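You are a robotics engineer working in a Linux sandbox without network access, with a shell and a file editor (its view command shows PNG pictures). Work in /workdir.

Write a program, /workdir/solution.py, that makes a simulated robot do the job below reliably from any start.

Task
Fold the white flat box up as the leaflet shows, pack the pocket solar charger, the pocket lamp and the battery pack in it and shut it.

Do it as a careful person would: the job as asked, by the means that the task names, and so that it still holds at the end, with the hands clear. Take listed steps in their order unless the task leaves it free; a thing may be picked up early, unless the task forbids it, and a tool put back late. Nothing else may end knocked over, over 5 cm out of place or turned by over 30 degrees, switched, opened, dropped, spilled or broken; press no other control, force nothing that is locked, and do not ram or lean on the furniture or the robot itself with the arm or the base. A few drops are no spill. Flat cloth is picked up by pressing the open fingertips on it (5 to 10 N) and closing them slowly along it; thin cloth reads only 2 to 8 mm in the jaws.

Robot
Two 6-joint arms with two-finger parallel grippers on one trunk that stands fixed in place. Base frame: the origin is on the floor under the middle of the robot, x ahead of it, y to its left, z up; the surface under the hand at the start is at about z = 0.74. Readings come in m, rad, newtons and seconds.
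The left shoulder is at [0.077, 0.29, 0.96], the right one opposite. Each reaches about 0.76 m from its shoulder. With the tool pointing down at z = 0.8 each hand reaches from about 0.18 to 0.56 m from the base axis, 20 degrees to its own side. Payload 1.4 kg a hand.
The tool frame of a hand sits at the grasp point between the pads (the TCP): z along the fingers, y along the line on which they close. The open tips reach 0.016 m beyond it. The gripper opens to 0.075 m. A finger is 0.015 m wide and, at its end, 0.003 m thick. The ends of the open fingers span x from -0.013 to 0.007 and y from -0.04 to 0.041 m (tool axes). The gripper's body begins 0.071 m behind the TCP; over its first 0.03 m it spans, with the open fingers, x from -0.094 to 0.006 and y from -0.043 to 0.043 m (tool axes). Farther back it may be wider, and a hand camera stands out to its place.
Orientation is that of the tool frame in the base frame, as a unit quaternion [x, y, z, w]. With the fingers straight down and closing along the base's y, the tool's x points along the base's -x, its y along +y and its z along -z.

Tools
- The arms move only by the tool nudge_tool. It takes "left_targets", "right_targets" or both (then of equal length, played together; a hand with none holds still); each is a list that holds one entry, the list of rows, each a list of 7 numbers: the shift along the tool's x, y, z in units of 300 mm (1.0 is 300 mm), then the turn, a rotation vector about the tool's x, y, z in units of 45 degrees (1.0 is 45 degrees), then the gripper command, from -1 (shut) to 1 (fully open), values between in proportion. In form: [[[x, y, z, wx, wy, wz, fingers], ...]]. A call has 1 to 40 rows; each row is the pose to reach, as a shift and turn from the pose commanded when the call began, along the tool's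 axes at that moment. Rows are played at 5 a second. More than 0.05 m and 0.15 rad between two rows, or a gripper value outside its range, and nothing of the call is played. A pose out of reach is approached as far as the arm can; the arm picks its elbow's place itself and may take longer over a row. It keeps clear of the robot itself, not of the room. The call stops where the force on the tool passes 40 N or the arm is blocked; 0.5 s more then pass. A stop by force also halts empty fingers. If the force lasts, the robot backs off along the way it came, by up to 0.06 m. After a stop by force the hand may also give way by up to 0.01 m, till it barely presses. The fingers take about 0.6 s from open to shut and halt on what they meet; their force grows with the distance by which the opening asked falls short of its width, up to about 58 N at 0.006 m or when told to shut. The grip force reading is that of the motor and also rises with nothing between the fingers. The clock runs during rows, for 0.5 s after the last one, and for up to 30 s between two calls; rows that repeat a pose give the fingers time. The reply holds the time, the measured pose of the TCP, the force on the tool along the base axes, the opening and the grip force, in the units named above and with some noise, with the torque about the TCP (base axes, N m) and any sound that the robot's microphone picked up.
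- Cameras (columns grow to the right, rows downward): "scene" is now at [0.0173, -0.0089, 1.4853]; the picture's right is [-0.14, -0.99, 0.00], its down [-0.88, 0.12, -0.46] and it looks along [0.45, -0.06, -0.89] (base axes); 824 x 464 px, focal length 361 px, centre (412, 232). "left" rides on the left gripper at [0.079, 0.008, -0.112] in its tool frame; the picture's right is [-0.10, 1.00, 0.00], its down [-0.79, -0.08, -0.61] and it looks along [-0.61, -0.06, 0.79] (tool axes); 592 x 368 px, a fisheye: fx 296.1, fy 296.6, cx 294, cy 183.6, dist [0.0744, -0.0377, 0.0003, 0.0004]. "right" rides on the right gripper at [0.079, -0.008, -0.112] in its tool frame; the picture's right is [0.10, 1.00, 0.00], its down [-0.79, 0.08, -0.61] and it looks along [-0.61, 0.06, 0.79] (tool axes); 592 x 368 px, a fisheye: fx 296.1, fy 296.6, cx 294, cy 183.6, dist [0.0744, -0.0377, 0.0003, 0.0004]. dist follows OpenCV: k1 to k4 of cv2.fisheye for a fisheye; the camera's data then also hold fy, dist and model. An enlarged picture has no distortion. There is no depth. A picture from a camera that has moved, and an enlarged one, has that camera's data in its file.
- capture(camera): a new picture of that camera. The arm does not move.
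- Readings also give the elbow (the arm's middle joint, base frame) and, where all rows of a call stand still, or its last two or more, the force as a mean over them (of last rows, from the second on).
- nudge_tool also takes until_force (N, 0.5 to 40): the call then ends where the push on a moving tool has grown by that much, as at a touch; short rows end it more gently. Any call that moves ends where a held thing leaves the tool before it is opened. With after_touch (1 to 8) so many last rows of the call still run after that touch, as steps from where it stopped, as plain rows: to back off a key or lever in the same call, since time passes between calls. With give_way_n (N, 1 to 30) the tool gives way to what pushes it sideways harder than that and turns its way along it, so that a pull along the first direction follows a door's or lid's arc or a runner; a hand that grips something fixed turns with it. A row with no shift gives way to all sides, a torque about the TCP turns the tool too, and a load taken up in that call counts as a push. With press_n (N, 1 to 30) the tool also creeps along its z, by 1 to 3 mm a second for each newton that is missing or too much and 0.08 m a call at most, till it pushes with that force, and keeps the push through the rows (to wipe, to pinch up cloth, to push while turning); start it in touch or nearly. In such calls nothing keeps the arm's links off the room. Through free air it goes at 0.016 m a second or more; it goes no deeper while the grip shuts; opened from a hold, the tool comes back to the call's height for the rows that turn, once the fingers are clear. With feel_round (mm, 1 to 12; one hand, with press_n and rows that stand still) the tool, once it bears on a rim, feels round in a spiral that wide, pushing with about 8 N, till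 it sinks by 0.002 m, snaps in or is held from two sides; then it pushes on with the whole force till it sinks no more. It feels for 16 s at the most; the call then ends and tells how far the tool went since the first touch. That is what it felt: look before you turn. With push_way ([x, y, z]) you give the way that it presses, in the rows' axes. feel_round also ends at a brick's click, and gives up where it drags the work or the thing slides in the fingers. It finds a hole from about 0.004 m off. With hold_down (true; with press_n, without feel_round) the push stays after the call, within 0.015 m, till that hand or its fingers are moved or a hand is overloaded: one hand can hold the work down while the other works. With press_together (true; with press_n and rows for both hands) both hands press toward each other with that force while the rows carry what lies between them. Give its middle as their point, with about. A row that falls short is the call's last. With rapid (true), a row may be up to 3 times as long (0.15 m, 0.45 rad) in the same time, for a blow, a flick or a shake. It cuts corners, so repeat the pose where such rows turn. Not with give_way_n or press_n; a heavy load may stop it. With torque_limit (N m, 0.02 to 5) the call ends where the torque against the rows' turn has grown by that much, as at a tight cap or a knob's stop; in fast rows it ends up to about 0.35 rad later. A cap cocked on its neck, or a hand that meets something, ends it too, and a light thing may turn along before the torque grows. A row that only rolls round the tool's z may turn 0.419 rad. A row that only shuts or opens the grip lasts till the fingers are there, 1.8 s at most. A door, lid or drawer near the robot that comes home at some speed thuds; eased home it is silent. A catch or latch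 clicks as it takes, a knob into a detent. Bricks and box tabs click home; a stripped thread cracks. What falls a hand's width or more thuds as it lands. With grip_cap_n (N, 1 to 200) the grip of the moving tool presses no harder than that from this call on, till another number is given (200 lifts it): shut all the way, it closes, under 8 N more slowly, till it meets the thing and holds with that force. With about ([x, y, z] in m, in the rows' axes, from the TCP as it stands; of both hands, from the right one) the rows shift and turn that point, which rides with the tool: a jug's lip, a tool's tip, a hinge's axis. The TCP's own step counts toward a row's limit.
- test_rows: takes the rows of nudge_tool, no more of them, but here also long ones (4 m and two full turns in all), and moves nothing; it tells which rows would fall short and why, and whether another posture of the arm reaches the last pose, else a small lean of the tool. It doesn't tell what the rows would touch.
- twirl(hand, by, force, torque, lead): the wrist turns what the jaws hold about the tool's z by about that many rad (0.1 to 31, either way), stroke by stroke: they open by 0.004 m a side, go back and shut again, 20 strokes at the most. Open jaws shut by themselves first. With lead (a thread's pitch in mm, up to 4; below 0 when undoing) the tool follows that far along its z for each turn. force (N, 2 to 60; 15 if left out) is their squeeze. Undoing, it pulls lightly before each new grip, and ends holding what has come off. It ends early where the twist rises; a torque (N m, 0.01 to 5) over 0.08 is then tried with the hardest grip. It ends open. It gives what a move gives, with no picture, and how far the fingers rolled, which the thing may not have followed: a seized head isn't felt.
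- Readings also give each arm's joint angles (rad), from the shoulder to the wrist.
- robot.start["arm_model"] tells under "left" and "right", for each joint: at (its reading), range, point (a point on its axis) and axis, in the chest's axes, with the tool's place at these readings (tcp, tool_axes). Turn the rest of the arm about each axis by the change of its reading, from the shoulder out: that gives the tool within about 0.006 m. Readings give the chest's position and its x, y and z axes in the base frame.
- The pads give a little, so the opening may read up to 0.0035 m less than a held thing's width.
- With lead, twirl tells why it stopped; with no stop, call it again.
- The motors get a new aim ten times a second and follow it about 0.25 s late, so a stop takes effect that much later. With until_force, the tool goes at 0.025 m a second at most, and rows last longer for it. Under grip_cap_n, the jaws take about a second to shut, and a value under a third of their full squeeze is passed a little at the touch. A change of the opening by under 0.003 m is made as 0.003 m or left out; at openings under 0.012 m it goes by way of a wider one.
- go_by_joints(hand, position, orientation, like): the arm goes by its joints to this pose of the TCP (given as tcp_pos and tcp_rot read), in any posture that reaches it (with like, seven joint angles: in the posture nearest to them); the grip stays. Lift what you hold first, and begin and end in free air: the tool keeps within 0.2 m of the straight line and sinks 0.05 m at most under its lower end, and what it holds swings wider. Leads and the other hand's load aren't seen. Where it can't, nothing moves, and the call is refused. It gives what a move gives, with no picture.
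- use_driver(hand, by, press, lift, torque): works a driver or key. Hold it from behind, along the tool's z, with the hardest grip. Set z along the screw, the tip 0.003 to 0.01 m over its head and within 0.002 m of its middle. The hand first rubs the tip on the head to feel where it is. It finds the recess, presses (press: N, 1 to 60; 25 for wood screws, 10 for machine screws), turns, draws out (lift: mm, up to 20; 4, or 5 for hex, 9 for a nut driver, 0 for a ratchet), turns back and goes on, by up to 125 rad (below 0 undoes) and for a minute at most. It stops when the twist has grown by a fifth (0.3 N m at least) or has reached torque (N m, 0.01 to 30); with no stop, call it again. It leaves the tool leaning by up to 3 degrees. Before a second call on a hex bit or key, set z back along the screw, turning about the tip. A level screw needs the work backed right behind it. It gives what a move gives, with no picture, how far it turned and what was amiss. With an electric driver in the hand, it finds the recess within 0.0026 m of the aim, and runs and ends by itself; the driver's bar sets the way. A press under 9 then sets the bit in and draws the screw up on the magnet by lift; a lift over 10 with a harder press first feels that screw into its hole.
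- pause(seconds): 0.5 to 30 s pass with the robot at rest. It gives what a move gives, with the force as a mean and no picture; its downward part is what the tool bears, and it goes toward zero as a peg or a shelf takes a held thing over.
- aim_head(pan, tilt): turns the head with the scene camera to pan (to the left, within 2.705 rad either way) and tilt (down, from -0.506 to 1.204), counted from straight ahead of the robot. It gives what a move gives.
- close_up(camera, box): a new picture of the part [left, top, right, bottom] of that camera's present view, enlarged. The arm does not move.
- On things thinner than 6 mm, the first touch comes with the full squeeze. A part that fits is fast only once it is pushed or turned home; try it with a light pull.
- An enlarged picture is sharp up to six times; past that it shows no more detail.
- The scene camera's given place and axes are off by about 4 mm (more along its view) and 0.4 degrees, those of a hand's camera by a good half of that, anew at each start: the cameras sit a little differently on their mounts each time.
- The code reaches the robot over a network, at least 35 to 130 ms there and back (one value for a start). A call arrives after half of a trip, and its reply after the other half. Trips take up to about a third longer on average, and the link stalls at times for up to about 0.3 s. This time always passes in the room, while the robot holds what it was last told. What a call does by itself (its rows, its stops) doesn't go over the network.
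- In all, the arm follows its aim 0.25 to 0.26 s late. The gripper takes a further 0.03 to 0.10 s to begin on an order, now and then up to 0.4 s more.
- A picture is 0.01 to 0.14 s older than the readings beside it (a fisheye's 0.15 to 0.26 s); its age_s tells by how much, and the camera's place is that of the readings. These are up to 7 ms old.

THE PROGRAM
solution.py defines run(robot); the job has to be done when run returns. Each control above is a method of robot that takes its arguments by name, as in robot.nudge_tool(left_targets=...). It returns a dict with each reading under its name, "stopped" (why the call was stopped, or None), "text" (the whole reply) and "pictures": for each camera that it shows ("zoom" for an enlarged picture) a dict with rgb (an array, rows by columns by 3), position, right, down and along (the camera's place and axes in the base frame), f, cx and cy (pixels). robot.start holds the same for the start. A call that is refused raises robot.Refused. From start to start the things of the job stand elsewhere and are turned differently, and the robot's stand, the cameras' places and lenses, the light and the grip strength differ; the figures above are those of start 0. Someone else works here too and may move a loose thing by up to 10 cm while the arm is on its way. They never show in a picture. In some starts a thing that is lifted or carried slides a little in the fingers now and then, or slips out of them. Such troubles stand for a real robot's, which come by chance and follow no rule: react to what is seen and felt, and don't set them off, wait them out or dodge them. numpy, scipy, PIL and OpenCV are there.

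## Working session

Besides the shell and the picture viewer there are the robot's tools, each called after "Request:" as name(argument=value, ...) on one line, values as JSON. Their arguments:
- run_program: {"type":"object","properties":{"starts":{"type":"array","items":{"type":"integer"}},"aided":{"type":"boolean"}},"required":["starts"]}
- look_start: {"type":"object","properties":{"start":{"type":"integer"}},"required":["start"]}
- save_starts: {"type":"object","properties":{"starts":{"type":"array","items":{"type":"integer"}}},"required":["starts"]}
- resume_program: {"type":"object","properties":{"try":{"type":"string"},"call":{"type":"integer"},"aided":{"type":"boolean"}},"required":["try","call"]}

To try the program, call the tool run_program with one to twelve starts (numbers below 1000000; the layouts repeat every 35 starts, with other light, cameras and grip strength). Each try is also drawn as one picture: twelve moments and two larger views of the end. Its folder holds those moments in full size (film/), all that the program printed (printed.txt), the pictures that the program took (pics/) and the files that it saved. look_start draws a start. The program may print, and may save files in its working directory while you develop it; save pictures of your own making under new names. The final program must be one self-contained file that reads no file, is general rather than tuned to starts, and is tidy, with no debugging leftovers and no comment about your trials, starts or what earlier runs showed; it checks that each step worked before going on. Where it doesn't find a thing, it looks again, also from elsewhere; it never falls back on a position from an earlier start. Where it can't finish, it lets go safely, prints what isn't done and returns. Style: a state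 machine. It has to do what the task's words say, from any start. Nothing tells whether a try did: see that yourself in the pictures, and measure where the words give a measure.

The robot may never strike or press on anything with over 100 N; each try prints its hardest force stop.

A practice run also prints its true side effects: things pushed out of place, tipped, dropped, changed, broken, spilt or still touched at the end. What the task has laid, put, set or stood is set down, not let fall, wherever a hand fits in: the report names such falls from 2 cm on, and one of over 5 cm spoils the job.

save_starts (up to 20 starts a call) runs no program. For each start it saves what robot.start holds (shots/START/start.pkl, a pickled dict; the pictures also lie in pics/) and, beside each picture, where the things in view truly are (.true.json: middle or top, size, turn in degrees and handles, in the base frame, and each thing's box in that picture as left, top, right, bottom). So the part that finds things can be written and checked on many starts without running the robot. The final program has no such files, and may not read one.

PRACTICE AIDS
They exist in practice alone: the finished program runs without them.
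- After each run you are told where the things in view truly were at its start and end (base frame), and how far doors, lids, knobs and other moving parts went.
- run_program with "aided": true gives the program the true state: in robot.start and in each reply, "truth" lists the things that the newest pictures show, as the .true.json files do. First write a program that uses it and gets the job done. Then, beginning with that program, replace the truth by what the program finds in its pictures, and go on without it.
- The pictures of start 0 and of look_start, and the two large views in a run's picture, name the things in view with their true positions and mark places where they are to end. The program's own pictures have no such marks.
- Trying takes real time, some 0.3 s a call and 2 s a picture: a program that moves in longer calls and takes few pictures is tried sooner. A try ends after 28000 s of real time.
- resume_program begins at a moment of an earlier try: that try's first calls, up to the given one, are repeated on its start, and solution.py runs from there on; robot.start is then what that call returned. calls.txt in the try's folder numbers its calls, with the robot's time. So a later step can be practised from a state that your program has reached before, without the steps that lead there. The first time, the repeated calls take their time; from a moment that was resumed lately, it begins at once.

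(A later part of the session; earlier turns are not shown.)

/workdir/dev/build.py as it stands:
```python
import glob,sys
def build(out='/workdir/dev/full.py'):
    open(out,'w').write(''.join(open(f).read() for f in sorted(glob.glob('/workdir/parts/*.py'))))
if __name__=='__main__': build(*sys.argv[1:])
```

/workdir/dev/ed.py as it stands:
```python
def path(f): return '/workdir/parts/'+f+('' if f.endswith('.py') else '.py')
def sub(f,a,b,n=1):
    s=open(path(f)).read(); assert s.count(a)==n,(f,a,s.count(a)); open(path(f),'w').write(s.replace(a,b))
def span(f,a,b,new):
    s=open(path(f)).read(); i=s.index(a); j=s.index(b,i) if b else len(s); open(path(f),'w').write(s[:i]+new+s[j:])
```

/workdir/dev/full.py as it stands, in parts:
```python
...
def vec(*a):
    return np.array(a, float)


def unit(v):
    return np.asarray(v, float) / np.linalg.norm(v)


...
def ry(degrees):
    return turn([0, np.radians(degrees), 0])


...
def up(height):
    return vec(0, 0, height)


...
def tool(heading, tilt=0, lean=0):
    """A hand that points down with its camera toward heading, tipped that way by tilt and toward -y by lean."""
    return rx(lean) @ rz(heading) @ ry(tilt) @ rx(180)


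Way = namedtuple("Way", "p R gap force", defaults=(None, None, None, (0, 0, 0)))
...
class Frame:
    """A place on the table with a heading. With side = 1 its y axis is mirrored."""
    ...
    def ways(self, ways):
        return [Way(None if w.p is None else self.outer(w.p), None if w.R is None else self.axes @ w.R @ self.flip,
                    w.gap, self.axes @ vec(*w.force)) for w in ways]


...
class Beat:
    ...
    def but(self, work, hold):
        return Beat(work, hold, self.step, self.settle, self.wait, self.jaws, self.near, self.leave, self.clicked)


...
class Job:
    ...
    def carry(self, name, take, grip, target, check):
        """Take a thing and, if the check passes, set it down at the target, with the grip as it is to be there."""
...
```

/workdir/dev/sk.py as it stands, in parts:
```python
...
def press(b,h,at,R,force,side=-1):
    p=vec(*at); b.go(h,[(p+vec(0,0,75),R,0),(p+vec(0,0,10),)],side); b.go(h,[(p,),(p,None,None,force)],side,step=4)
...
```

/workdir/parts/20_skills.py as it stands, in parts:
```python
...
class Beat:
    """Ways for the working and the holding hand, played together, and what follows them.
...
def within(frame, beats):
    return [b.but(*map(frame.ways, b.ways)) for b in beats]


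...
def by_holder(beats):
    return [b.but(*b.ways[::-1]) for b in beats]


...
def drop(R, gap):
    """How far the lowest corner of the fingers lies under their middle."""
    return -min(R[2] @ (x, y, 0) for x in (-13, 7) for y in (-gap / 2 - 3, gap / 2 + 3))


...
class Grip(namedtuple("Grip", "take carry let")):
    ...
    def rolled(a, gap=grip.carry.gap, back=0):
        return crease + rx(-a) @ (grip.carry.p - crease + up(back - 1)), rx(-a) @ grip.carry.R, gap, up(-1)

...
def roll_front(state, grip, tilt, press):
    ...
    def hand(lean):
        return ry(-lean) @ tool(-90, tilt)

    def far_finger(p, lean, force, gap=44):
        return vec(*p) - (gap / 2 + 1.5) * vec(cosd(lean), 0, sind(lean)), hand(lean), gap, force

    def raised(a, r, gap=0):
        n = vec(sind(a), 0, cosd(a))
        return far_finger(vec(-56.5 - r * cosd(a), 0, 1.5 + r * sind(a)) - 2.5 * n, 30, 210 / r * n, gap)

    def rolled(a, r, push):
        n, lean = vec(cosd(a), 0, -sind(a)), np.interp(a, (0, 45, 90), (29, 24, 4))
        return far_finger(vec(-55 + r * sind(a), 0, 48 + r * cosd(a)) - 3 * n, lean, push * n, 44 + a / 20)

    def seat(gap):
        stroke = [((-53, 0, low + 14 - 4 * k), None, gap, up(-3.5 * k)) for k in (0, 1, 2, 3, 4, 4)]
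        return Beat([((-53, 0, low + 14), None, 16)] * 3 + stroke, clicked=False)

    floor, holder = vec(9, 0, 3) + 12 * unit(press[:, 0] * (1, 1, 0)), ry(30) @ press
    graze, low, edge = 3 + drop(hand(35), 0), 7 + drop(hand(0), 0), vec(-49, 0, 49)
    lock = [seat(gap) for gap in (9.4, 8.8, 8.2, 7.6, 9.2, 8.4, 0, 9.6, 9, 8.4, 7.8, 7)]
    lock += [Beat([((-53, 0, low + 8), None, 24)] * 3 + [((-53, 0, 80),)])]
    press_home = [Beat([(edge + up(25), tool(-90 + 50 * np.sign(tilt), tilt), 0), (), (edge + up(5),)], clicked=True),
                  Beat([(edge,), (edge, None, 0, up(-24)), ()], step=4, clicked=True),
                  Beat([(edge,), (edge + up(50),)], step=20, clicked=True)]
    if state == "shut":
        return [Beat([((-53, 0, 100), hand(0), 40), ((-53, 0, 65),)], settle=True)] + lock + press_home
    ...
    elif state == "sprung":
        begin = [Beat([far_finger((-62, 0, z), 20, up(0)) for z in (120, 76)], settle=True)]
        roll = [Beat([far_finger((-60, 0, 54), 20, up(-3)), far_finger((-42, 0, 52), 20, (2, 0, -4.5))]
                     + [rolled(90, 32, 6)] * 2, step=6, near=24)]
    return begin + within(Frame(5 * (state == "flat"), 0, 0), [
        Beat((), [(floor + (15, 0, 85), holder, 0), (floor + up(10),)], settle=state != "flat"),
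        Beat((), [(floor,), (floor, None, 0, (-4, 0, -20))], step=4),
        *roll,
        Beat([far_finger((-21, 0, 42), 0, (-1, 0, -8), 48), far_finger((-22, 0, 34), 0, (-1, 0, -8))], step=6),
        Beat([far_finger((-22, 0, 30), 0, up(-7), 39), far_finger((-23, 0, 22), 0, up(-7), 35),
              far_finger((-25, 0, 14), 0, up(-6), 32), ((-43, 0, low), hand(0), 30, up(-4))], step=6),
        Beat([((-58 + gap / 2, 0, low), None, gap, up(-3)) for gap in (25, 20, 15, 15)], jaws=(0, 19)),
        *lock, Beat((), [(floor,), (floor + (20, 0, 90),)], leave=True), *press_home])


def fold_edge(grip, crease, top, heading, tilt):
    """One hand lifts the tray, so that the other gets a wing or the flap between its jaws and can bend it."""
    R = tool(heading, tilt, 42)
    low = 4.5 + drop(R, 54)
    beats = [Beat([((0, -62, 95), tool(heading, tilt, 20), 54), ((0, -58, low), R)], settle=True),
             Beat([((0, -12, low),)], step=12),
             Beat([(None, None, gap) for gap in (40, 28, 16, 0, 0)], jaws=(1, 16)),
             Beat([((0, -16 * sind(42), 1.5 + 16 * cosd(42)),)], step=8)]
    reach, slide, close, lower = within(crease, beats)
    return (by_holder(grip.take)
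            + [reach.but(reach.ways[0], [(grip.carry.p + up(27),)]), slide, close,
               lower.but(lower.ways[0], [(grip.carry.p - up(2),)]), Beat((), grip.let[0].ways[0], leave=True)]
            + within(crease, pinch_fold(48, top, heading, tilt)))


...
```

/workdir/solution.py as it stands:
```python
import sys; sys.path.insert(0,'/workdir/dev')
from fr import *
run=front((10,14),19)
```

Request:
resume_program(try="131_start144", call=262, aided=true)

```text
start 144: the program ran to its end; ended at 576 s after 40 calls; force stops 0; side effects: pk box is still touched; pk box front is still touched; pk box inner is still touched; picture: runs/135_start144/film.png
truly, at the start (base frame, m): white flat box middle [0.452, -0.299, 0.741], turned 149.0 degrees; pocket solar charger middle [0.345, 0.033, 0.748], turned -172.0 degrees; white flat box inside top [0.451, -0.301, 0.743], turned 149.0 degrees; pocket lamp middle [0.5, -0.009, 0.749], turned -72.0 degrees; battery pack middle [0.69, -0.032, 0.749], turned 150.0 degrees; white flat box right side middle [0.35, -0.239, 0.741], turned to 0.0 degrees (shut 90.0, open 0.0); white flat box right back ear middle [0.31, -0.306, 0.741], turned to 0.0 degrees (shut 90.0, open 0.0); white flat box right front ear middle [0.391, -0.168, 0.741], turned to -0.0 degrees (shut 90.0, open 0.0); white flat box right lid wing middle [0.28, -0.378, 0.741], turned to 0.0 degrees (shut 90.0, open 0.0); white flat box back wall middle [0.412, -0.368, 0.741], turned to -0.0 degrees (shut 90.0, open 0.0); white flat box front wall middle [0.493, -0.231, 0.741], turned to -0.0 degrees (shut 90.0, open 0.0); white flat box lid middle [0.374, -0.431, 0.741], turned to -0.0 degrees (shut 90.0, open 0.0);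 white flat box wall top middle [0.506, -0.209, 0.741], turned to -0.0 degrees (shut 90.0, open 0.0); white flat box inner wall middle [0.519, -0.187, 0.741], turned to -0.0 degrees (shut 90.0, open 0.0); white flat box lid flap middle [0.338, -0.491, 0.741], turned to 0.0 degrees (shut 90.0, open 0.0); white flat box left side middle [0.555, -0.36, 0.741], turned to 0.0 degrees (shut 90.0, open 0.0)
truly, at the end (base frame, m): white flat box middle [0.428, -0.012, 0.741], turned -152.0 degrees; white flat box inside top [0.429, -0.013, 0.743], turned -152.0 degrees; white flat box inner wall middle [0.405, 0.033, 0.765], turned to 99.8 degrees (shut 90.0, open 0.0); white flat box front wall middle [0.402, 0.039, 0.764], turned to 89.6 degrees (shut 90.0, open 0.0); white flat box wall top middle [0.403, 0.036, 0.787], turned to 80.7 degrees (shut 90.0, open 0.0); white flat box back wall middle [0.466, -0.082, 0.742], turned to 0.3 degrees (shut 90.0, open 0.0); white flat box left front ear middle [0.464, 0.068, 0.765], turned to 89.6 degrees (shut 90.0, open 0.0); white flat box right front ear middle [0.343, 0.003, 0.765], turned to 89.6 degrees (shut 90.0, open 0.0); white flat box right back ear middle [0.391, -0.093, 0.764], turned to 87.5 degrees (shut 90.0, open 0.0); white flat box left back ear middle [0.517, -0.026, 0.764], turned to 87.4 degrees (shut 90.0, open 0.0); white flat box right side middle [0.343, -0.057, 0.764], turned to 88.7 degrees (shut 90.0, open 0.0); white flat box left side middle [0.514, 0.034, 0.764], turned to 88.7 degrees (shut 90.0, open 0.0); white flat box lid middle [0.5, -0.147, 0.742], turned to 0.3 degrees (shut 90.0, open 0.0); white flat box right lid wing middle [0.406, -0.2, 0.742], turned to 0.3 degrees (shut 90.0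, open 0.0); white flat box left lid wing middle [0.597, -0.099, 0.742], turned to 0.3 degrees (shut 90.0, open 0.0); white flat box lid flap middle [0.533, -0.208, 0.743], turned to -0.0 degrees (shut 90.0, open 0.0)
truly, parts that move: white flat box right side turns from 90 (shut) to 0 (open) degrees: 0 at the start, 0 to 91.8 on the way, 88.7 at the end; white flat box right back ear turns from 90 (shut) to 0 (open) degrees: 0 at the start, 0 to 87.6 on the way, 87.5 at the end; white flat box right front ear turns from 90 (shut) to 0 (open) degrees: -0 at the start, -0 to 116.6 on the way, 89.6 at the end; white flat box right lid wing turns from 90 (shut) to 0 (open) degrees: 0 at the start, 0 to 0.3 on the way, 0.3 at the end; white flat box back wall turns from 90 (shut) to 0 (open) degrees: -0 at the start, -0.1 to 1 on the way, 0.3 at the end; white flat box front wall turns from 90 (shut) to 0 (open) degrees: -0 at the start, -0.1 to 93.3 on the way, 89.6 at the end; white flat box lid turns from 90 (shut) to 0 (open) degrees: -0 at the start, -0 to 0.7 on the way, 0.3 at the end; white flat box wall top turns from 90 (shut) to 0 (open) degrees: -0 at the start, -0 to 97.4 on the way, 80.7 at the end
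8 far -105 66 near -105 w0 F 3 -0| 46 11 10 82 87 
9 far -90 74 near -126 w44 F 2 1| 63 6 6 82 87 
10 far -80 78 near -117 w44 F 2 1| 70 6 5 82 87 
10 far -62 80 near -99 w44 F 2 1| 82 6 5 82 88 
10 far -51 80 near -89 w44 F 5 0| 90 6 5 82 90 
11 far -42 80 near -83 w46 F 3 -3| 92 12 10 82 106 
11 far -33 75 near -76 w46 F 4 -3| 93 22 13 82 116 
11 far -24 65 near -69 w46 F 3 -4| 93 42 13 82 117 
11 far -19 54 near -68 w50 F 2 -5| 93 62 13 82 109 
11 far -19 54 near -68 w50 F 0 -4| 93 62 13 82 109 
12 far -19 49 near -69 w50 F 2 -7| 92 67 15 84 111 
12 far -20 37 near -64 w44 F -1 -9| 91 88 14 92 105 
13 far -19 37 near -58 w39 F 3 -10| 91 88 14 92 105 
13 far -20 37 near -56 w37 F 3 -12| 91 88 14 92 105 
13 far -23 36 near -56 w33 F 2 -15| 91 86 19 92 105 
13 far -23 36 near -56 w32 F 1 -16| 91 86 20 92 104 
14 far -30 37 near -57 w27 F 2 -14| 91 80 33 92 103 
14 far -34 36 near -57 w23 F 2 -13| 91 76 44 92 102 
14 far -43 34 near -57 w14 F 1 -12| 90 97 50 90 91 
14 far -43 34 near -57 w14 F 0 -12| 90 97 50 90 91 
15 far -46 31 near -58 w12 F 4 -25| 90 97 60 90 90 
16 far -42 19 near -58 w16 F 4 -20| 89 90 71 89 90 
17 far -48 13 near -58 w9 F 2 -17| 90 70 109 88 90 
18 far -49 13 near -58 w9 F 0 -18| 90 81 100 89 90 C
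t576
```

```bash
cd /workdir; cat > dev/t0.py <<'EOF'
from ed import *
span('20_skills','        Beat([far_finger((-21, 0, 42), 0','        *lock, Beat((), [(floor,), (floor + (20','''        Beat([far_finger((-21, 0, 42), 2, up(-8), 48)] * 2 + [far_finger((-22, 0, 36), 2, up(-9), 48)] * 2, step=6, wait=1),
        Beat([far_finger((-26, 0, 54), 4, up(-4), 48)] + [far_finger((-42, 0, 66), 8, (1, 0, -2), 48)] * 2
             + [far_finger((-29, 0, 55), 6, up(-4), 48), far_finger((-24, 0, 44), 2, up(-7), 48)], step=6),
        Beat([far_finger((-22, 0, 34), 0, up(-7)), far_finger((-22, 0, 30), 0, up(-7), 39), far_finger((-23, 0, 22), 0, up(-7), 35),
              far_finger((-25, 0, 14), 0, up(-6), 32), ((-43, 0, low), hand(0), 30, up(-4))], step=6),
        Beat([((-58 + gap / 2, 0, low), None, gap, up(-3)) for gap in (25, 20, 15, 15)], jaws=(0, 19)),
''')
EOF
cd dev && python3 t0.py && cd .. && python3 dev/build.py && sed -i 's/run=front.*/run=front((12,15),20)/' solution.py && python3 -c "import solution"
```

```text
(no output)
```

Request:
resume_program(try="131_start144", call=262, aided=true)

```text
start 144: the program ran to its end; ended at 581 s after 42 calls; force stops 0; side effects: pk box is still touched; pk box front is still touched; pk box inner is still touched; picture: runs/136_start144/film.png
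truly, at the start (base frame, m): white flat box middle [0.452, -0.299, 0.741], turned 149.0 degrees; pocket solar charger middle [0.345, 0.033, 0.748], turned -172.0 degrees; white flat box inside top [0.451, -0.301, 0.743], turned 149.0 degrees; pocket lamp middle [0.5, -0.009, 0.749], turned -72.0 degrees; battery pack middle [0.69, -0.032, 0.749], turned 150.0 degrees; white flat box right side middle [0.35, -0.239, 0.741], turned to 0.0 degrees (shut 90.0, open 0.0); white flat box right back ear middle [0.31, -0.306, 0.741], turned to 0.0 degrees (shut 90.0, open 0.0); white flat box right front ear middle [0.391, -0.168, 0.741], turned to -0.0 degrees (shut 90.0, open 0.0); white flat box right lid wing middle [0.28, -0.378, 0.741], turned to 0.0 degrees (shut 90.0, open 0.0); white flat box back wall middle [0.412, -0.368, 0.741], turned to -0.0 degrees (shut 90.0, open 0.0); white flat box front wall middle [0.493, -0.231, 0.741], turned to -0.0 degrees (shut 90.0, open 0.0); white flat box lid middle [0.374, -0.431, 0.741], turned to -0.0 degrees (shut 90.0, open 0.0); white flat box wall top middle [0.506, -0.209, 0.741], turned to -0.0 degrees (shut 90.0, open 0.0); white flat box inner wall middle [0.519, -0.187, 0.741], turned to -0.0 degrees (shut 90.0, open 0.0); white flat box lid flap middle [0.338, -0.491, 0.741], turned to 0.0 degrees (shut 90.0, open 0.0); white flat box left side middle [0.555, -0.36, 0.741], turned to 0.0 degrees (shut 90.0, open 0.0)
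truly, at the end (base frame, m): white flat box middle [0.428, -0.01, 0.741], turned -152.0 degrees; white flat box inside top [0.429, -0.011, 0.743], turned -152.0 degrees; white flat box wall top middle [0.403, 0.037, 0.787], turned to 80.5 degrees (shut 90.0, open 0.0); white flat box inner wall middle [0.404, 0.035, 0.765], turned to 100.0 degrees (shut 90.0, open 0.0); white flat box front wall middle [0.401, 0.04, 0.764], turned to 89.9 degrees (shut 90.0, open 0.0); white flat box back wall middle [0.465, -0.079, 0.741], turned to 0.1 degrees (shut 90.0, open 0.0); white flat box left front ear middle [0.463, 0.07, 0.765], turned to 89.6 degrees (shut 90.0, open 0.0); white flat box right back ear middle [0.39, -0.091, 0.764], turned to 87.5 degrees (shut 90.0, open 0.0); white flat box right front ear middle [0.342, 0.005, 0.765], turned to 89.6 degrees (shut 90.0, open 0.0); white flat box right side middle [0.342, -0.055, 0.764], turned to 88.7 degrees (shut 90.0, open 0.0); white flat box left back ear middle [0.517, -0.024, 0.764], turned to 87.4 degrees (shut 90.0, open 0.0); white flat box left side middle [0.513, 0.036, 0.764], turned to 88.7 degrees (shut 90.0, open 0.0); white flat box lid middle [0.5, -0.145, 0.742], turned to 0.2 degrees (shut 90.0, open 0.0); white flat box right lid wing middle [0.406, -0.198, 0.742], turned to 0.2 degrees (shut 90.0, open 0.0); white flat box left lid wing middle [0.597, -0.096, 0.742], turned to 0.3 degrees (shut 90.0, open 0.0); white flat box lid flap middle [0.533, -0.206, 0.742], turned to 0.0 degrees (shut 90.0, open 0.0)
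truly, parts that move: white flat box right side turns from 90 (shut) to 0 (open) degrees: 0 at the start, 0 to 91.7 on the way, 88.7 at the end; white flat box right back ear turns from 90 (shut) to 0 (open) degrees: 0 at the start, 0 to 87.6 on the way, 87.5 at the end; white flat box right front ear turns from 90 (shut) to 0 (open) degrees: -0 at the start, -0 to 109 on the way, 89.6 at the end; white flat box right lid wing turns from 90 (shut) to 0 (open) degrees: 0 at the start, 0 to 0.2 on the way, 0.2 at the end; white flat box back wall turns from 90 (shut) to 0 (open) degrees: -0 at the start, -0.1 to 1.1 on the way, 0.1 at the end; white flat box front wall turns from 90 (shut) to 0 (open) degrees: -0 at the start, -0.5 to 92.5 on the way, 89.9 at the end; white flat box lid turns from 90 (shut) to 0 (open) degrees: -0 at the start, -0 to 0.8 on the way, 0.2 at the end; white flat box wall top turns from 90 (shut) to 0 (open) degrees: -0 at the start, -0 to 97.7 on the way, 80.5 at the end
8 far -99 69 near -99 w0 F 2 1| 51 10 9 82 87 
9 far -89 75 near -125 w44 F -1 -0| 64 6 6 82 87 
10 far -49 81 near -87 w44 F 2 0| 91 7 5 82 91 
11 far -18 54 near -67 w50 F 1 -5| 92 61 13 82 108 
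12 far -17 50 near -67 w49 F 2 -7| 92 65 16 84 109 
12 far -17 50 near -67 w50 F 2 -6| 92 66 16 84 109 
12 far -18 37 near -68 w50 F -1 -7| 91 85 17 92 106 
12 far -18 37 near -68 w50 F -0 -6| 91 86 17 92 106 
13 far -25 51 near -75 w50 F -2 -2| 82 80 12 86 90 
13 far -40 67 near -89 w49 F -1 -1| 73 64 9 82 87 
13 far -40 66 near -89 w49 F 1 -1| 73 64 9 82 87 
13 far -30 56 near -79 w50 F 2 -3| 78 74 11 83 90 
13 far -23 41 near -72 w50 F 1 -5| 86 88 13 89 96 
14 far -21 35 near -66 w44 F 1 -6| 88 94 15 91 94 
14 far -21 35 near -60 w39 F 0 -7| 87 94 16 91 94 
14 far -22 33 near -58 w36 F 1 -11| 88 94 18 91 94 
14 far -24 32 near -58 w34 F 1 -12| 88 93 23 91 93 
14 far -27 31 near -58 w31 F 2 -11| 88 92 29 89 90 
15 far -32 23 near -57 w25 F 2 -4| 89 96 46 90 90 
15 far -38 20 near -58 w19 F 2 -6| 89 98 59 90 90 
15 far -39 20 near -57 w18 F 1 -7| 90 94 64 90 90 
15 far -40 20 near -57 w18 F 1 -7| 90 94 65 90 90 
16 far -42 20 near -57 w14 F 2 -20| 90 80 84 89 90 
17 far -50 6 near -58 w8 F 0 -17| 90 78 102 89 90 
18 far -49 16 near -58 w9 F 1 -22| 90 80 100 89 90 C
t581
```

```bash
cd /workdir; cat > dev/t0.py <<'EOF'
from ed import *
span('20_skills','    floor, holder = vec(9, 0, 3)','def fold_edge','''    def pressed(u, z, push, gap=48, lean=0):
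        return far_finger((u, 0, z), lean, up(-push), gap)

    floor, holder = vec(12, 0, 3) + 12 * unit(press[:, 0] * (1, 1, 0)), ry(30) @ press
    graze, low, edge = 3 + drop(hand(35), 0), 7 + drop(hand(0), 0), vec(-49, 0, 49)
    lock = [seat(gap) for gap in (9.4, 8.8, 8.2, 7.6, 9.2, 8.4, 0, 9.6, 9, 8.4, 7.8, 7)]
    lock += [Beat([((-53, 0, low + 8), None, 24)] * 3 + [((-53, 0, 80),)])]
    press_home = [Beat([(edge + up(25), tool(-90 + 50 * np.sign(tilt), tilt), 0), (), (edge + up(5),)], clicked=True),
                  Beat([(edge,), (edge, None, 0, up(-24)), ()], step=4, clicked=True),
                  Beat([(edge,), (edge + up(50),)], step=20, clicked=True)]
    if state == "shut":
        return [Beat([((-53, 0, 100), hand(0), 40), ((-53, 0, 65),)], settle=True)] + lock + press_home
    begin = [Beat([((-180, -15, 100), hand(35), 0), ((-178, -15, 20),)], settle=True)]
    roll = [Beat([raised(6, 75)] + [raised(a, 72) for a in (20, 33, 46, 58)], step=14),
            Beat([raised(60, 72, gap) for gap in (8, 16, 25, 34, 44)]),
            Beat([raised(73, 72, 44), raised(86, 72, 44), rolled(10, 27, 3.5)], step=8),
            Beat([rolled(30, 29, 5), rolled(50, 31, 5.5), rolled(70, 32, 6)] + [rolled(90, 32, 6)] * 2, step=6, near=24)]
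    if state == "flat":
        begin = by_holder(grip.take) + [begin[0].but(begin[0].ways[0], [Way(grip.carry.p + up(38))]),
                                        Beat([((-170, -15, graze),), ((-138, -10, graze),)], step=10),
                                        Beat((), [grip.carry], step=10)] + by_holder(grip.let)
    elif state == "sprung":
        begin = [Beat([far_finger((-62, 0, z), 20, up(0)) for z in (120, 76)], settle=True)]
        roll = [Beat([far_finger((-60, 0, 54), 20, up(-3)), far_finger((-42, 0, 52), 20, (2, 0, -4.5))]
                     + [rolled(90, 32, 6)] * 2, step=6, near=24)]
    return begin + within(Frame(5 * (state == "flat"), 0, 0), [
        Beat((), [(floor + (15, 0, 85), holder, 0), (floor + up(10),)], settle=state != "flat"),
        Beat((), [(floor,), (floor, None, 0, (-4, 0, -20))], step=4),
        *roll,
        Beat([pressed(-23, 42, 8, lean=2)] + [pressed(-24, 37, 9, lean=2)] * 3, step=6, wait=1),
        Beat([pressed(-28, 54, 4, lean=4)] + [far_finger((-43, 0, 65), 8, (1, 0, -2), 48)] * 2
             + [pressed(-30, 55, 4, lean=6), pressed(-25, 44, 7, lean=2)], step=6),
        Beat([pressed(*way) for way in ((-23, 34, 7, 44), (-22, 30, 7, 39), (-23, 22, 7, 35), (-25, 14, 6, 32))], step=6),
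        Beat([((-58 + gap / 2, 0, low), hand(0), gap, up(-4)) for gap in (30, 25, 20, 15, 15)], step=6, jaws=(0, 21)),
        *lock, Beat((), [(floor,), (floor + (20, 0, 90),)], leave=True), *press_home])


''')
EOF
cd dev && python3 t0.py && cd .. && python3 dev/build.py && sed -i 's/run=front.*/run=front((99,99),99,jolt(left=(4,0,3)))/' solution.py && python3 -c "import solution"
```

```text
(no output)
```

Request:
resume_program(try="131_start144", call=262, aided=true)

```text
start 144: the program ran to its end; ended at 606 s after 40 calls; force stops 0; side effects: none; picture: runs/137_start144/film.png
truly, at the start (base frame, m): white flat box middle [0.452, -0.299, 0.741], turned 149.0 degrees; pocket solar charger middle [0.345, 0.033, 0.748], turned -172.0 degrees; white flat box inside top [0.451, -0.301, 0.743], turned 149.0 degrees; pocket lamp middle [0.5, -0.009, 0.749], turned -72.0 degrees; battery pack middle [0.69, -0.032, 0.749], turned 150.0 degrees; white flat box right side middle [0.35, -0.239, 0.741], turned to 0.0 degrees (shut 90.0, open 0.0); white flat box right back ear middle [0.31, -0.306, 0.741], turned to 0.0 degrees (shut 90.0, open 0.0); white flat box right front ear middle [0.391, -0.168, 0.741], turned to -0.0 degrees (shut 90.0, open 0.0); white flat box right lid wing middle [0.28, -0.378, 0.741], turned to 0.0 degrees (shut 90.0, open 0.0); white flat box back wall middle [0.412, -0.368, 0.741], turned to -0.0 degrees (shut 90.0, open 0.0); white flat box front wall middle [0.493, -0.231, 0.741], turned to -0.0 degrees (shut 90.0, open 0.0); white flat box lid middle [0.374, -0.431, 0.741], turned to -0.0 degrees (shut 90.0, open 0.0); white flat box wall top middle [0.506, -0.209, 0.741], turned to -0.0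 degrees (shut 90.0, open 0.0); white flat box inner wall middle [0.519, -0.187, 0.741], turned to -0.0 degrees (shut 90.0, open 0.0); white flat box lid flap middle [0.338, -0.491, 0.741], turned to 0.0 degrees (shut 90.0, open 0.0); white flat box left side middle [0.555, -0.36, 0.741], turned to 0.0 degrees (shut 90.0, open 0.0)
truly, at the end (base frame, m): white flat box middle [0.43, -0.012, 0.741], turned -152.0 degrees; pocket solar charger middle [0.368, -0.517, 0.748], turned 61.0 degrees; white flat box inside top [0.431, -0.014, 0.743], turned -152.0 degrees; pocket lamp middle [0.488, -0.575, 0.749], turned -119.0 degrees; battery pack middle [0.566, -0.559, 0.749], turned 17.0 degrees; white flat box inner wall middle [0.398, 0.048, 0.801], turned to 18.0 degrees (shut 90.0, open 0.0); white flat box wall top middle [0.391, 0.061, 0.78], turned to 57.5 degrees (shut 90.0, open 0.0); white flat box front wall middle [0.397, 0.05, 0.759], turned to 52.0 degrees (shut 90.0, open 0.0); white flat box right front ear middle [0.342, 0.003, 0.768], turned to 87.1 degrees (shut 90.0, open 0.0); white flat box left front ear middle [0.468, 0.069, 0.768], turned to 87.3 degrees (shut 90.0, open 0.0); white flat box right side middle [0.342, -0.059, 0.764], turned to 82.5 degrees (shut 90.0, open 0.0); white flat box left side middle [0.519, 0.034, 0.764], turned to 80.8 degrees (shut 90.0, open 0.0); white flat box right back ear middle [0.39, -0.095, 0.767], turned to 87.5 degrees (shut 90.0, open 0.0); white flat box left back ear middle [0.522, -0.025, 0.768], turned to 87.4 degrees (shut 90.0, open 0.0); white flat box back wall middle [0.467, -0.083, 0.742], turned to 0.1 degrees (shut 90.0, open 0.0); white flat box lid middle [0.502, -0.148, 0.742], turned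 to 0.3 degrees (shut 90.0, open 0.0)
truly, parts that move: white flat box right side turns from 90 (shut) to 0 (open) degrees: 0 at the start, 0 to 91.6 on the way, 82.5 at the end; white flat box right back ear turns from 90 (shut) to 0 (open) degrees: 0 at the start, 0 to 87.6 on the way, 87.5 at the end; white flat box right front ear turns from 90 (shut) to 0 (open) degrees: -0 at the start, -0 to 99 on the way, 87.1 at the end; white flat box right lid wing turns from 90 (shut) to 0 (open) degrees: 0 at the start, 0 to 0.1 on the way, 0.1 at the end; white flat box back wall turns from 90 (shut) to 0 (open) degrees: -0 at the start, -0.2 to 1 on the way, 0.1 at the end; white flat box front wall turns from 90 (shut) to 0 (open) degrees: -0 at the start, -0 to 91.3 on the way, 52 at the end; white flat box lid turns from 90 (shut) to 0 (open) degrees: -0 at the start, -0 to 0.6 on the way, 0.3 at the end; white flat box wall top turns from 90 (shut) to 0 (open) degrees: -0 at the start, -0 to 98.6 on the way, 57.5 at the end
8 far -108 59 near -108 w0 F 3 0| 35 31 10 82 87 
9 far -90 71 near -127 w44 F 1 -1| 57 24 6 82 87 
10 far -47 84 near -85 w44 F 2 -0| 85 24 6 82 89 
11 far -18 54 near -65 w48 F 1 -4| 91 58 16 83 99 
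12 far -21 27 near -69 w48 F -1 -3| 87 97 16 90 90 
13 far -28 39 near -75 w48 F -1 -4| 78 93 13 90 96 
14 far -32 35 near -66 w33 F 3 -16| 84 92 18 92 97 
15 far -44 36 near -64 w20 F 4 -15| 85 80 38 91 95 
16 far -49 39 near -58 w8 F 3 -28| 91 80 20 88 94 
17 far -48 39 near -57 w9 F 3 -28| 91 78 20 88 94 
18 far -47 39 near -56 w9 F 3 -27| 91 78 19 88 95 
19 far -48 39 near -57 w8 F 2 -28| 91 78 18 88 95 
20 far -47 40 near -55 w9 F 4 -27| 91 81 18 88 95 
21 far -48 39 near -56 w8 F 2 -27| 91 84 18 89 94 
22 far -51 38 near -51 w0 F 5 -27| 91 96 19 90 94 
23 far -41 37 near -51 w10 F 1 -28| 91 98 20 90 92 
24 far -44 36 near -52 w8 F 1 -27| 91 99 20 90 90 
25 far -42 38 near -51 w8 F 1 -25| 91 98 20 90 92 
26 far -43 37 near -52 w9 F 0 -25| 90 98 20 90 91 
27 far -42 38 near -50 w8 F 2 -26| 91 98 20 90 91 
28 far -47 79 near -71 w24 F -3 1| 52 58 18 83 87 
t606
```

```bash
cd /workdir; cat > dev/t0.py <<'EOF'
from ed import *
span('20_skills','    roll = [Beat([raised(6, 75)]','            Beat([rolled(30, 29','''    roll = [Beat([raised(a, 80) for a in (12, 24, 36, 48, 58)], step=14),
            Beat([raised(60, 79 - gap / 20, gap) for gap in (8, 16, 25, 34, 44)]),
            Beat([raised(73, 75, 44), raised(86, 73, 44), rolled(10, 27, 3.5)], step=8),
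''')
span('20_skills','        Beat([pressed(-23, 42, 8, lean=2)]','        *lock, Beat((), [(floor,), (floor + (20','''        Beat([pressed(-23, 42, 8)] + [pressed(-23, 38, 9)] * 3, step=6),
        Beat([pressed(-27, 52, 4)] + [pressed(-29, 54, 3)] * 2, step=6),
        Beat([pressed(*way) for way in ((-23, 44, 7, 46), (-21, 34, 8, 43), (-20, 26, 9, 41), (-20, 20, 9, 40))], step=4),
        Beat([pressed(-23, 16, 7, 35), pressed(-27, 12, 6, 30)]
             + [((-58 + gap / 2, 0, low), None, gap, up(-5)) for gap in (25, 20, 15, 15)], step=4, jaws=(0, 21)),
''')
sub('20_skills','''    def pressed(u, z, push, gap=48, lean=0):
        return far_finger((u, 0, z), lean, up(-push), gap)''','''    def pressed(u, z, push, gap=48):
        return far_finger((u, 0, z), 0, up(-push), gap)''')
EOF
cd dev && python3 t0.py && cd .. && python3 dev/build.py && sed -i 's/run=front.*/run=front((14,15),99,jolt(left=(4,0,3)))/' solution.py && python3 -c "import solution"
```

```text
(no output)
```

Request:
resume_program(try="131_start144", call=262, aided=true)

```text
start 144: the program ran to its end; ended at 591 s after 41 calls; force stops 0; side effects: none; picture: runs/138_start144/film.png
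truly, at the start (base frame, m): white flat box middle [0.452, -0.299, 0.741], turned 149.0 degrees; pocket solar charger middle [0.345, 0.033, 0.748], turned -172.0 degrees; white flat box inside top [0.451, -0.301, 0.743], turned 149.0 degrees; pocket lamp middle [0.5, -0.009, 0.749], turned -72.0 degrees; battery pack middle [0.69, -0.032, 0.749], turned 150.0 degrees; white flat box right side middle [0.35, -0.239, 0.741], turned to 0.0 degrees (shut 90.0, open 0.0); white flat box right back ear middle [0.31, -0.306, 0.741], turned to 0.0 degrees (shut 90.0, open 0.0); white flat box right front ear middle [0.391, -0.168, 0.741], turned to -0.0 degrees (shut 90.0, open 0.0); white flat box right lid wing middle [0.28, -0.378, 0.741], turned to 0.0 degrees (shut 90.0, open 0.0); white flat box back wall middle [0.412, -0.368, 0.741], turned to -0.0 degrees (shut 90.0, open 0.0); white flat box front wall middle [0.493, -0.231, 0.741], turned to -0.0 degrees (shut 90.0, open 0.0); white flat box lid middle [0.374, -0.431, 0.741], turned to -0.0 degrees (shut 90.0, open 0.0); white flat box wall top middle [0.506, -0.209, 0.741], turned to -0.0 degrees (shut 90.0, open 0.0); white flat box inner wall middle [0.519, -0.187, 0.741], turned to -0.0 degrees (shut 90.0, open 0.0); white flat box lid flap middle [0.338, -0.491, 0.741], turned to 0.0 degrees (shut 90.0, open 0.0); white flat box left side middle [0.555, -0.36, 0.741], turned to 0.0 degrees (shut 90.0, open 0.0)
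truly, at the end (base frame, m): white flat box middle [0.43, -0.013, 0.741], turned -152.0 degrees; pocket solar charger middle [0.368, -0.517, 0.748], turned 61.0 degrees; white flat box inside top [0.431, -0.014, 0.743], turned -152.0 degrees; pocket lamp middle [0.488, -0.575, 0.749], turned -119.0 degrees; battery pack middle [0.566, -0.559, 0.749], turned 17.0 degrees; white flat box wall top middle [0.405, 0.035, 0.787], turned to 89.8 degrees (shut 90.0, open 0.0); white flat box inner wall middle [0.407, 0.031, 0.764], turned to 89.3 degrees (shut 90.0, open 0.0); white flat box front wall middle [0.404, 0.037, 0.764], turned to 89.3 degrees (shut 90.0, open 0.0); white flat box right front ear middle [0.345, 0.003, 0.764], turned to 89.6 degrees (shut 90.0, open 0.0); white flat box left front ear middle [0.466, 0.066, 0.764], turned to 89.6 degrees (shut 90.0, open 0.0); white flat box right side middle [0.345, -0.058, 0.764], turned to 89.2 degrees (shut 90.0, open 0.0); white flat box left side middle [0.516, 0.032, 0.764], turned to 89.2 degrees (shut 90.0, open 0.0); white flat box right back ear middle [0.392, -0.094, 0.764], turned to 87.5 degrees (shut 90.0, open 0.0); white flat box left back ear middle [0.519, -0.028, 0.764], turned to 87.4 degrees (shut 90.0, open 0.0); white flat box back wall middle [0.467, -0.083, 0.742], turned to 0.0 degrees (shut 90.0, open 0.0); white flat box lid middle [0.502, -0.148, 0.742], turned to 0.2 degrees (shut 90.0, open 0.0)
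truly, parts that move: white flat box right side turns from 90 (shut) to 0 (open) degrees: 0 at the start, 0 to 90.7 on the way, 89.2 at the end; white flat box right back ear turns from 90 (shut) to 0 (open) degrees: 0 at the start, 0 to 87.6 on the way, 87.5 at the end; white flat box right front ear turns from 90 (shut) to 0 (open) degrees: -0 at the start, -0 to 105.3 on the way, 89.6 at the end; white flat box right lid wing turns from 90 (shut) to 0 (open) degrees: 0 at the start, 0 to 0.1 on the way, 0.1 at the end; white flat box back wall turns from 90 (shut) to 0 (open) degrees: -0 at the start, -0.2 to 1.1 on the way, 0 at the end; white flat box front wall turns from 90 (shut) to 0 (open) degrees: -0 at the start, -0 to 92.2 on the way, 89.3 at the end; white flat box lid turns from 90 (shut) to 0 (open) degrees: -0 at the start, -0 to 0.7 on the way, 0.2 at the end; white flat box wall top turns from 90 (shut) to 0 (open) degrees: -0 at the start, -0 to 98.1 on the way, 89.8 at the end
8 far -103 71 near -103 w0 F 3 0| 53 9 8 82 87 
9 far -92 77 near -129 w44 F 1 0| 65 7 6 82 87 
10 far -51 81 near -88 w44 F 4 -1| 91 8 7 82 91 
11 far -20 53 near -69 w50 F 0 -4| 92 60 13 82 105 
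12 far -19 43 near -69 w50 F 1 -7| 92 56 35 84 105 
13 far -26 53 near -75 w50 F -1 -3| 86 55 28 83 90 
14 far -21 41 near -68 w46 F -0 -4| 90 63 33 85 96 
14 far -23 26 near -66 w43 F 2 -4| 91 83 35 88 94 
14 far -23 13 near -65 w43 F 1 -4| 90 98 34 90 93 
14 far -22 10 near -61 w40 F -1 -4| 91 98 37 90 92 
15 far -27 7 near -62 w35 F -1 -4| 91 98 44 90 91 
15 far -34 5 near -62 w28 F -0 -3| 90 98 54 90 90 
15 far -37 5 near -62 w25 F 0 -6| 90 98 58 90 90 
15 far -41 4 near -61 w20 F -0 -2| 88 81 84 88 90 
15 far -47 5 near -61 w14 F 0 -4| 89 72 101 88 90 
15 far -47 4 near -61 w14 F -0 -4| 89 72 101 88 90 
16 far -53 -4 near -62 w9 F 0 -11| 90 80 100 89 90 C
28 far -47 78 near -71 w24 F -1 1| 89 80 99 89 90 C
30 far -54 52 near -54 w0 F 2 -0| 89 80 99 89 90 C
31 far -54 44 near -54 w0 F -1 1| 89 90 89 89 90 C
32 far -51 95 near -51 w0 F -1 0| 89 90 89 89 90 C
t591
```

```bash
cd /workdir; sed -i 's/run=front.*/run=front((99,15),99,jolt(left=(-4,0,4)))/' solution.py
```

```text
(no output)
```

Request:
resume_program(try="131_start144", call=262, aided=true)

```text
start 144: the program ran to its end; ended at 585 s after 33 calls; force stops 0; side effects: none; picture: runs/139_start144/film.png
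truly, at the start (base frame, m): white flat box middle [0.452, -0.299, 0.741], turned 149.0 degrees; pocket solar charger middle [0.345, 0.033, 0.748], turned -172.0 degrees; white flat box inside top [0.451, -0.301, 0.743], turned 149.0 degrees; pocket lamp middle [0.5, -0.009, 0.749], turned -72.0 degrees; battery pack middle [0.69, -0.032, 0.749], turned 150.0 degrees; white flat box right side middle [0.35, -0.239, 0.741], turned to 0.0 degrees (shut 90.0, open 0.0); white flat box right back ear middle [0.31, -0.306, 0.741], turned to 0.0 degrees (shut 90.0, open 0.0); white flat box right front ear middle [0.391, -0.168, 0.741], turned to -0.0 degrees (shut 90.0, open 0.0); white flat box right lid wing middle [0.28, -0.378, 0.741], turned to 0.0 degrees (shut 90.0, open 0.0); white flat box back wall middle [0.412, -0.368, 0.741], turned to -0.0 degrees (shut 90.0, open 0.0); white flat box front wall middle [0.493, -0.231, 0.741], turned to -0.0 degrees (shut 90.0, open 0.0); white flat box lid middle [0.374, -0.431, 0.741], turned to -0.0 degrees (shut 90.0, open 0.0); white flat box wall top middle [0.506, -0.209, 0.741], turned to -0.0 degrees (shut 90.0, open 0.0); white flat box inner wall middle [0.519, -0.187, 0.741], turned to -0.0 degrees (shut 90.0, open 0.0); white flat box lid flap middle [0.338, -0.491, 0.741], turned to 0.0 degrees (shut 90.0, open 0.0); white flat box left side middle [0.555, -0.36, 0.741], turned to 0.0 degrees (shut 90.0, open 0.0)
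truly, at the end (base frame, m): white flat box middle [0.429, -0.009, 0.741], turned -151.0 degrees; pocket solar charger middle [0.368, -0.517, 0.748], turned 61.0 degrees; white flat box inside top [0.429, -0.01, 0.743], turned -151.0 degrees; pocket lamp middle [0.488, -0.575, 0.749], turned -119.0 degrees; battery pack middle [0.566, -0.559, 0.749], turned 17.0 degrees; white flat box wall top middle [0.403, 0.038, 0.787], turned to 83.7 degrees (shut 90.0, open 0.0); white flat box inner wall middle [0.405, 0.035, 0.765], turned to 95.4 degrees (shut 90.0, open 0.0); white flat box front wall middle [0.401, 0.041, 0.764], turned to 89.4 degrees (shut 90.0, open 0.0); white flat box left front ear middle [0.463, 0.071, 0.765], turned to 89.6 degrees (shut 90.0, open 0.0); white flat box right front ear middle [0.343, 0.005, 0.765], turned to 89.6 degrees (shut 90.0, open 0.0); white flat box left side middle [0.514, 0.037, 0.764], turned to 88.8 degrees (shut 90.0, open 0.0); white flat box right side middle [0.343, -0.055, 0.764], turned to 88.8 degrees (shut 90.0, open 0.0); white flat box left back ear middle [0.517, -0.022, 0.764], turned to 87.4 degrees (shut 90.0, open 0.0); white flat box right back ear middle [0.392, -0.091, 0.764], turned to 87.5 degrees (shut 90.0, open 0.0); white flat box back wall middle [0.467, -0.079, 0.742], turned to 0.0 degrees (shut 90.0, open 0.0); white flat box lid middle [0.502, -0.144, 0.742], turned to -0.0 degrees (shut 90.0, open 0.0)
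truly, parts that move: white flat box right side turns from 90 (shut) to 0 (open) degrees: 0 at the start, 0 to 90.5 on the way, 88.8 at the end; white flat box right back ear turns from 90 (shut) to 0 (open) degrees: 0 at the start, 0 to 87.6 on the way, 87.5 at the end; white flat box right front ear turns from 90 (shut) to 0 (open) degrees: -0 at the start, -0 to 103.6 on the way, 89.6 at the end; white flat box right lid wing turns from 90 (shut) to 0 (open) degrees: 0 at the start, 0 to 0.2 on the way, 0.2 at the end; white flat box back wall turns from 90 (shut) to 0 (open) degrees: -0 at the start, -0.1 to 1 on the way, 0 at the end; white flat box front wall turns from 90 (shut) to 0 (open) degrees: -0 at the start, -0 to 92 on the way, 89.4 at the end; white flat box lid turns from 90 (shut) to 0 (open) degrees: -0 at the start, -0 to 0.8 on the way, -0 at the end; white flat box wall top turns from 90 (shut) to 0 (open) degrees: -0 at the start, -0 to 97.5 on the way, 83.7 at the end
8 far -107 68 near -107 w0 F 4 -1| 45 10 9 82 87 
9 far -91 76 near -128 w44 F 1 -1| 60 7 6 82 87 
10 far -47 83 near -84 w44 F 1 0| 89 7 6 82 89 
11 far -17 55 near -66 w50 F 1 -4| 92 55 13 82 104 
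12 far -14 41 near -64 w50 F 0 -7| 91 66 25 85 103 
13 far -25 54 near -74 w50 F -1 -3| 83 62 19 83 88 
14 far -19 15 near -59 w40 F 1 -4| 88 98 36 90 90 
15 far -38 9 near -54 w17 F 1 -3| 89 80 86 89 90 
16 far -45 -5 near -55 w10 F -1 -10| 90 77 103 89 90 
17 far -45 4 near -55 w10 F -1 -10| 90 82 98 89 90 C
28 far -42 79 near -66 w24 F 1 2| 89 82 98 89 90 C
30 far -49 55 near -49 w0 F 1 -1| 89 82 98 89 90 C
31 far -53 42 near -53 w0 F 1 1| 89 84 95 89 90 C
32 far -50 98 near -50 w0 F -1 2| 89 84 95 89 90 C
t585
```

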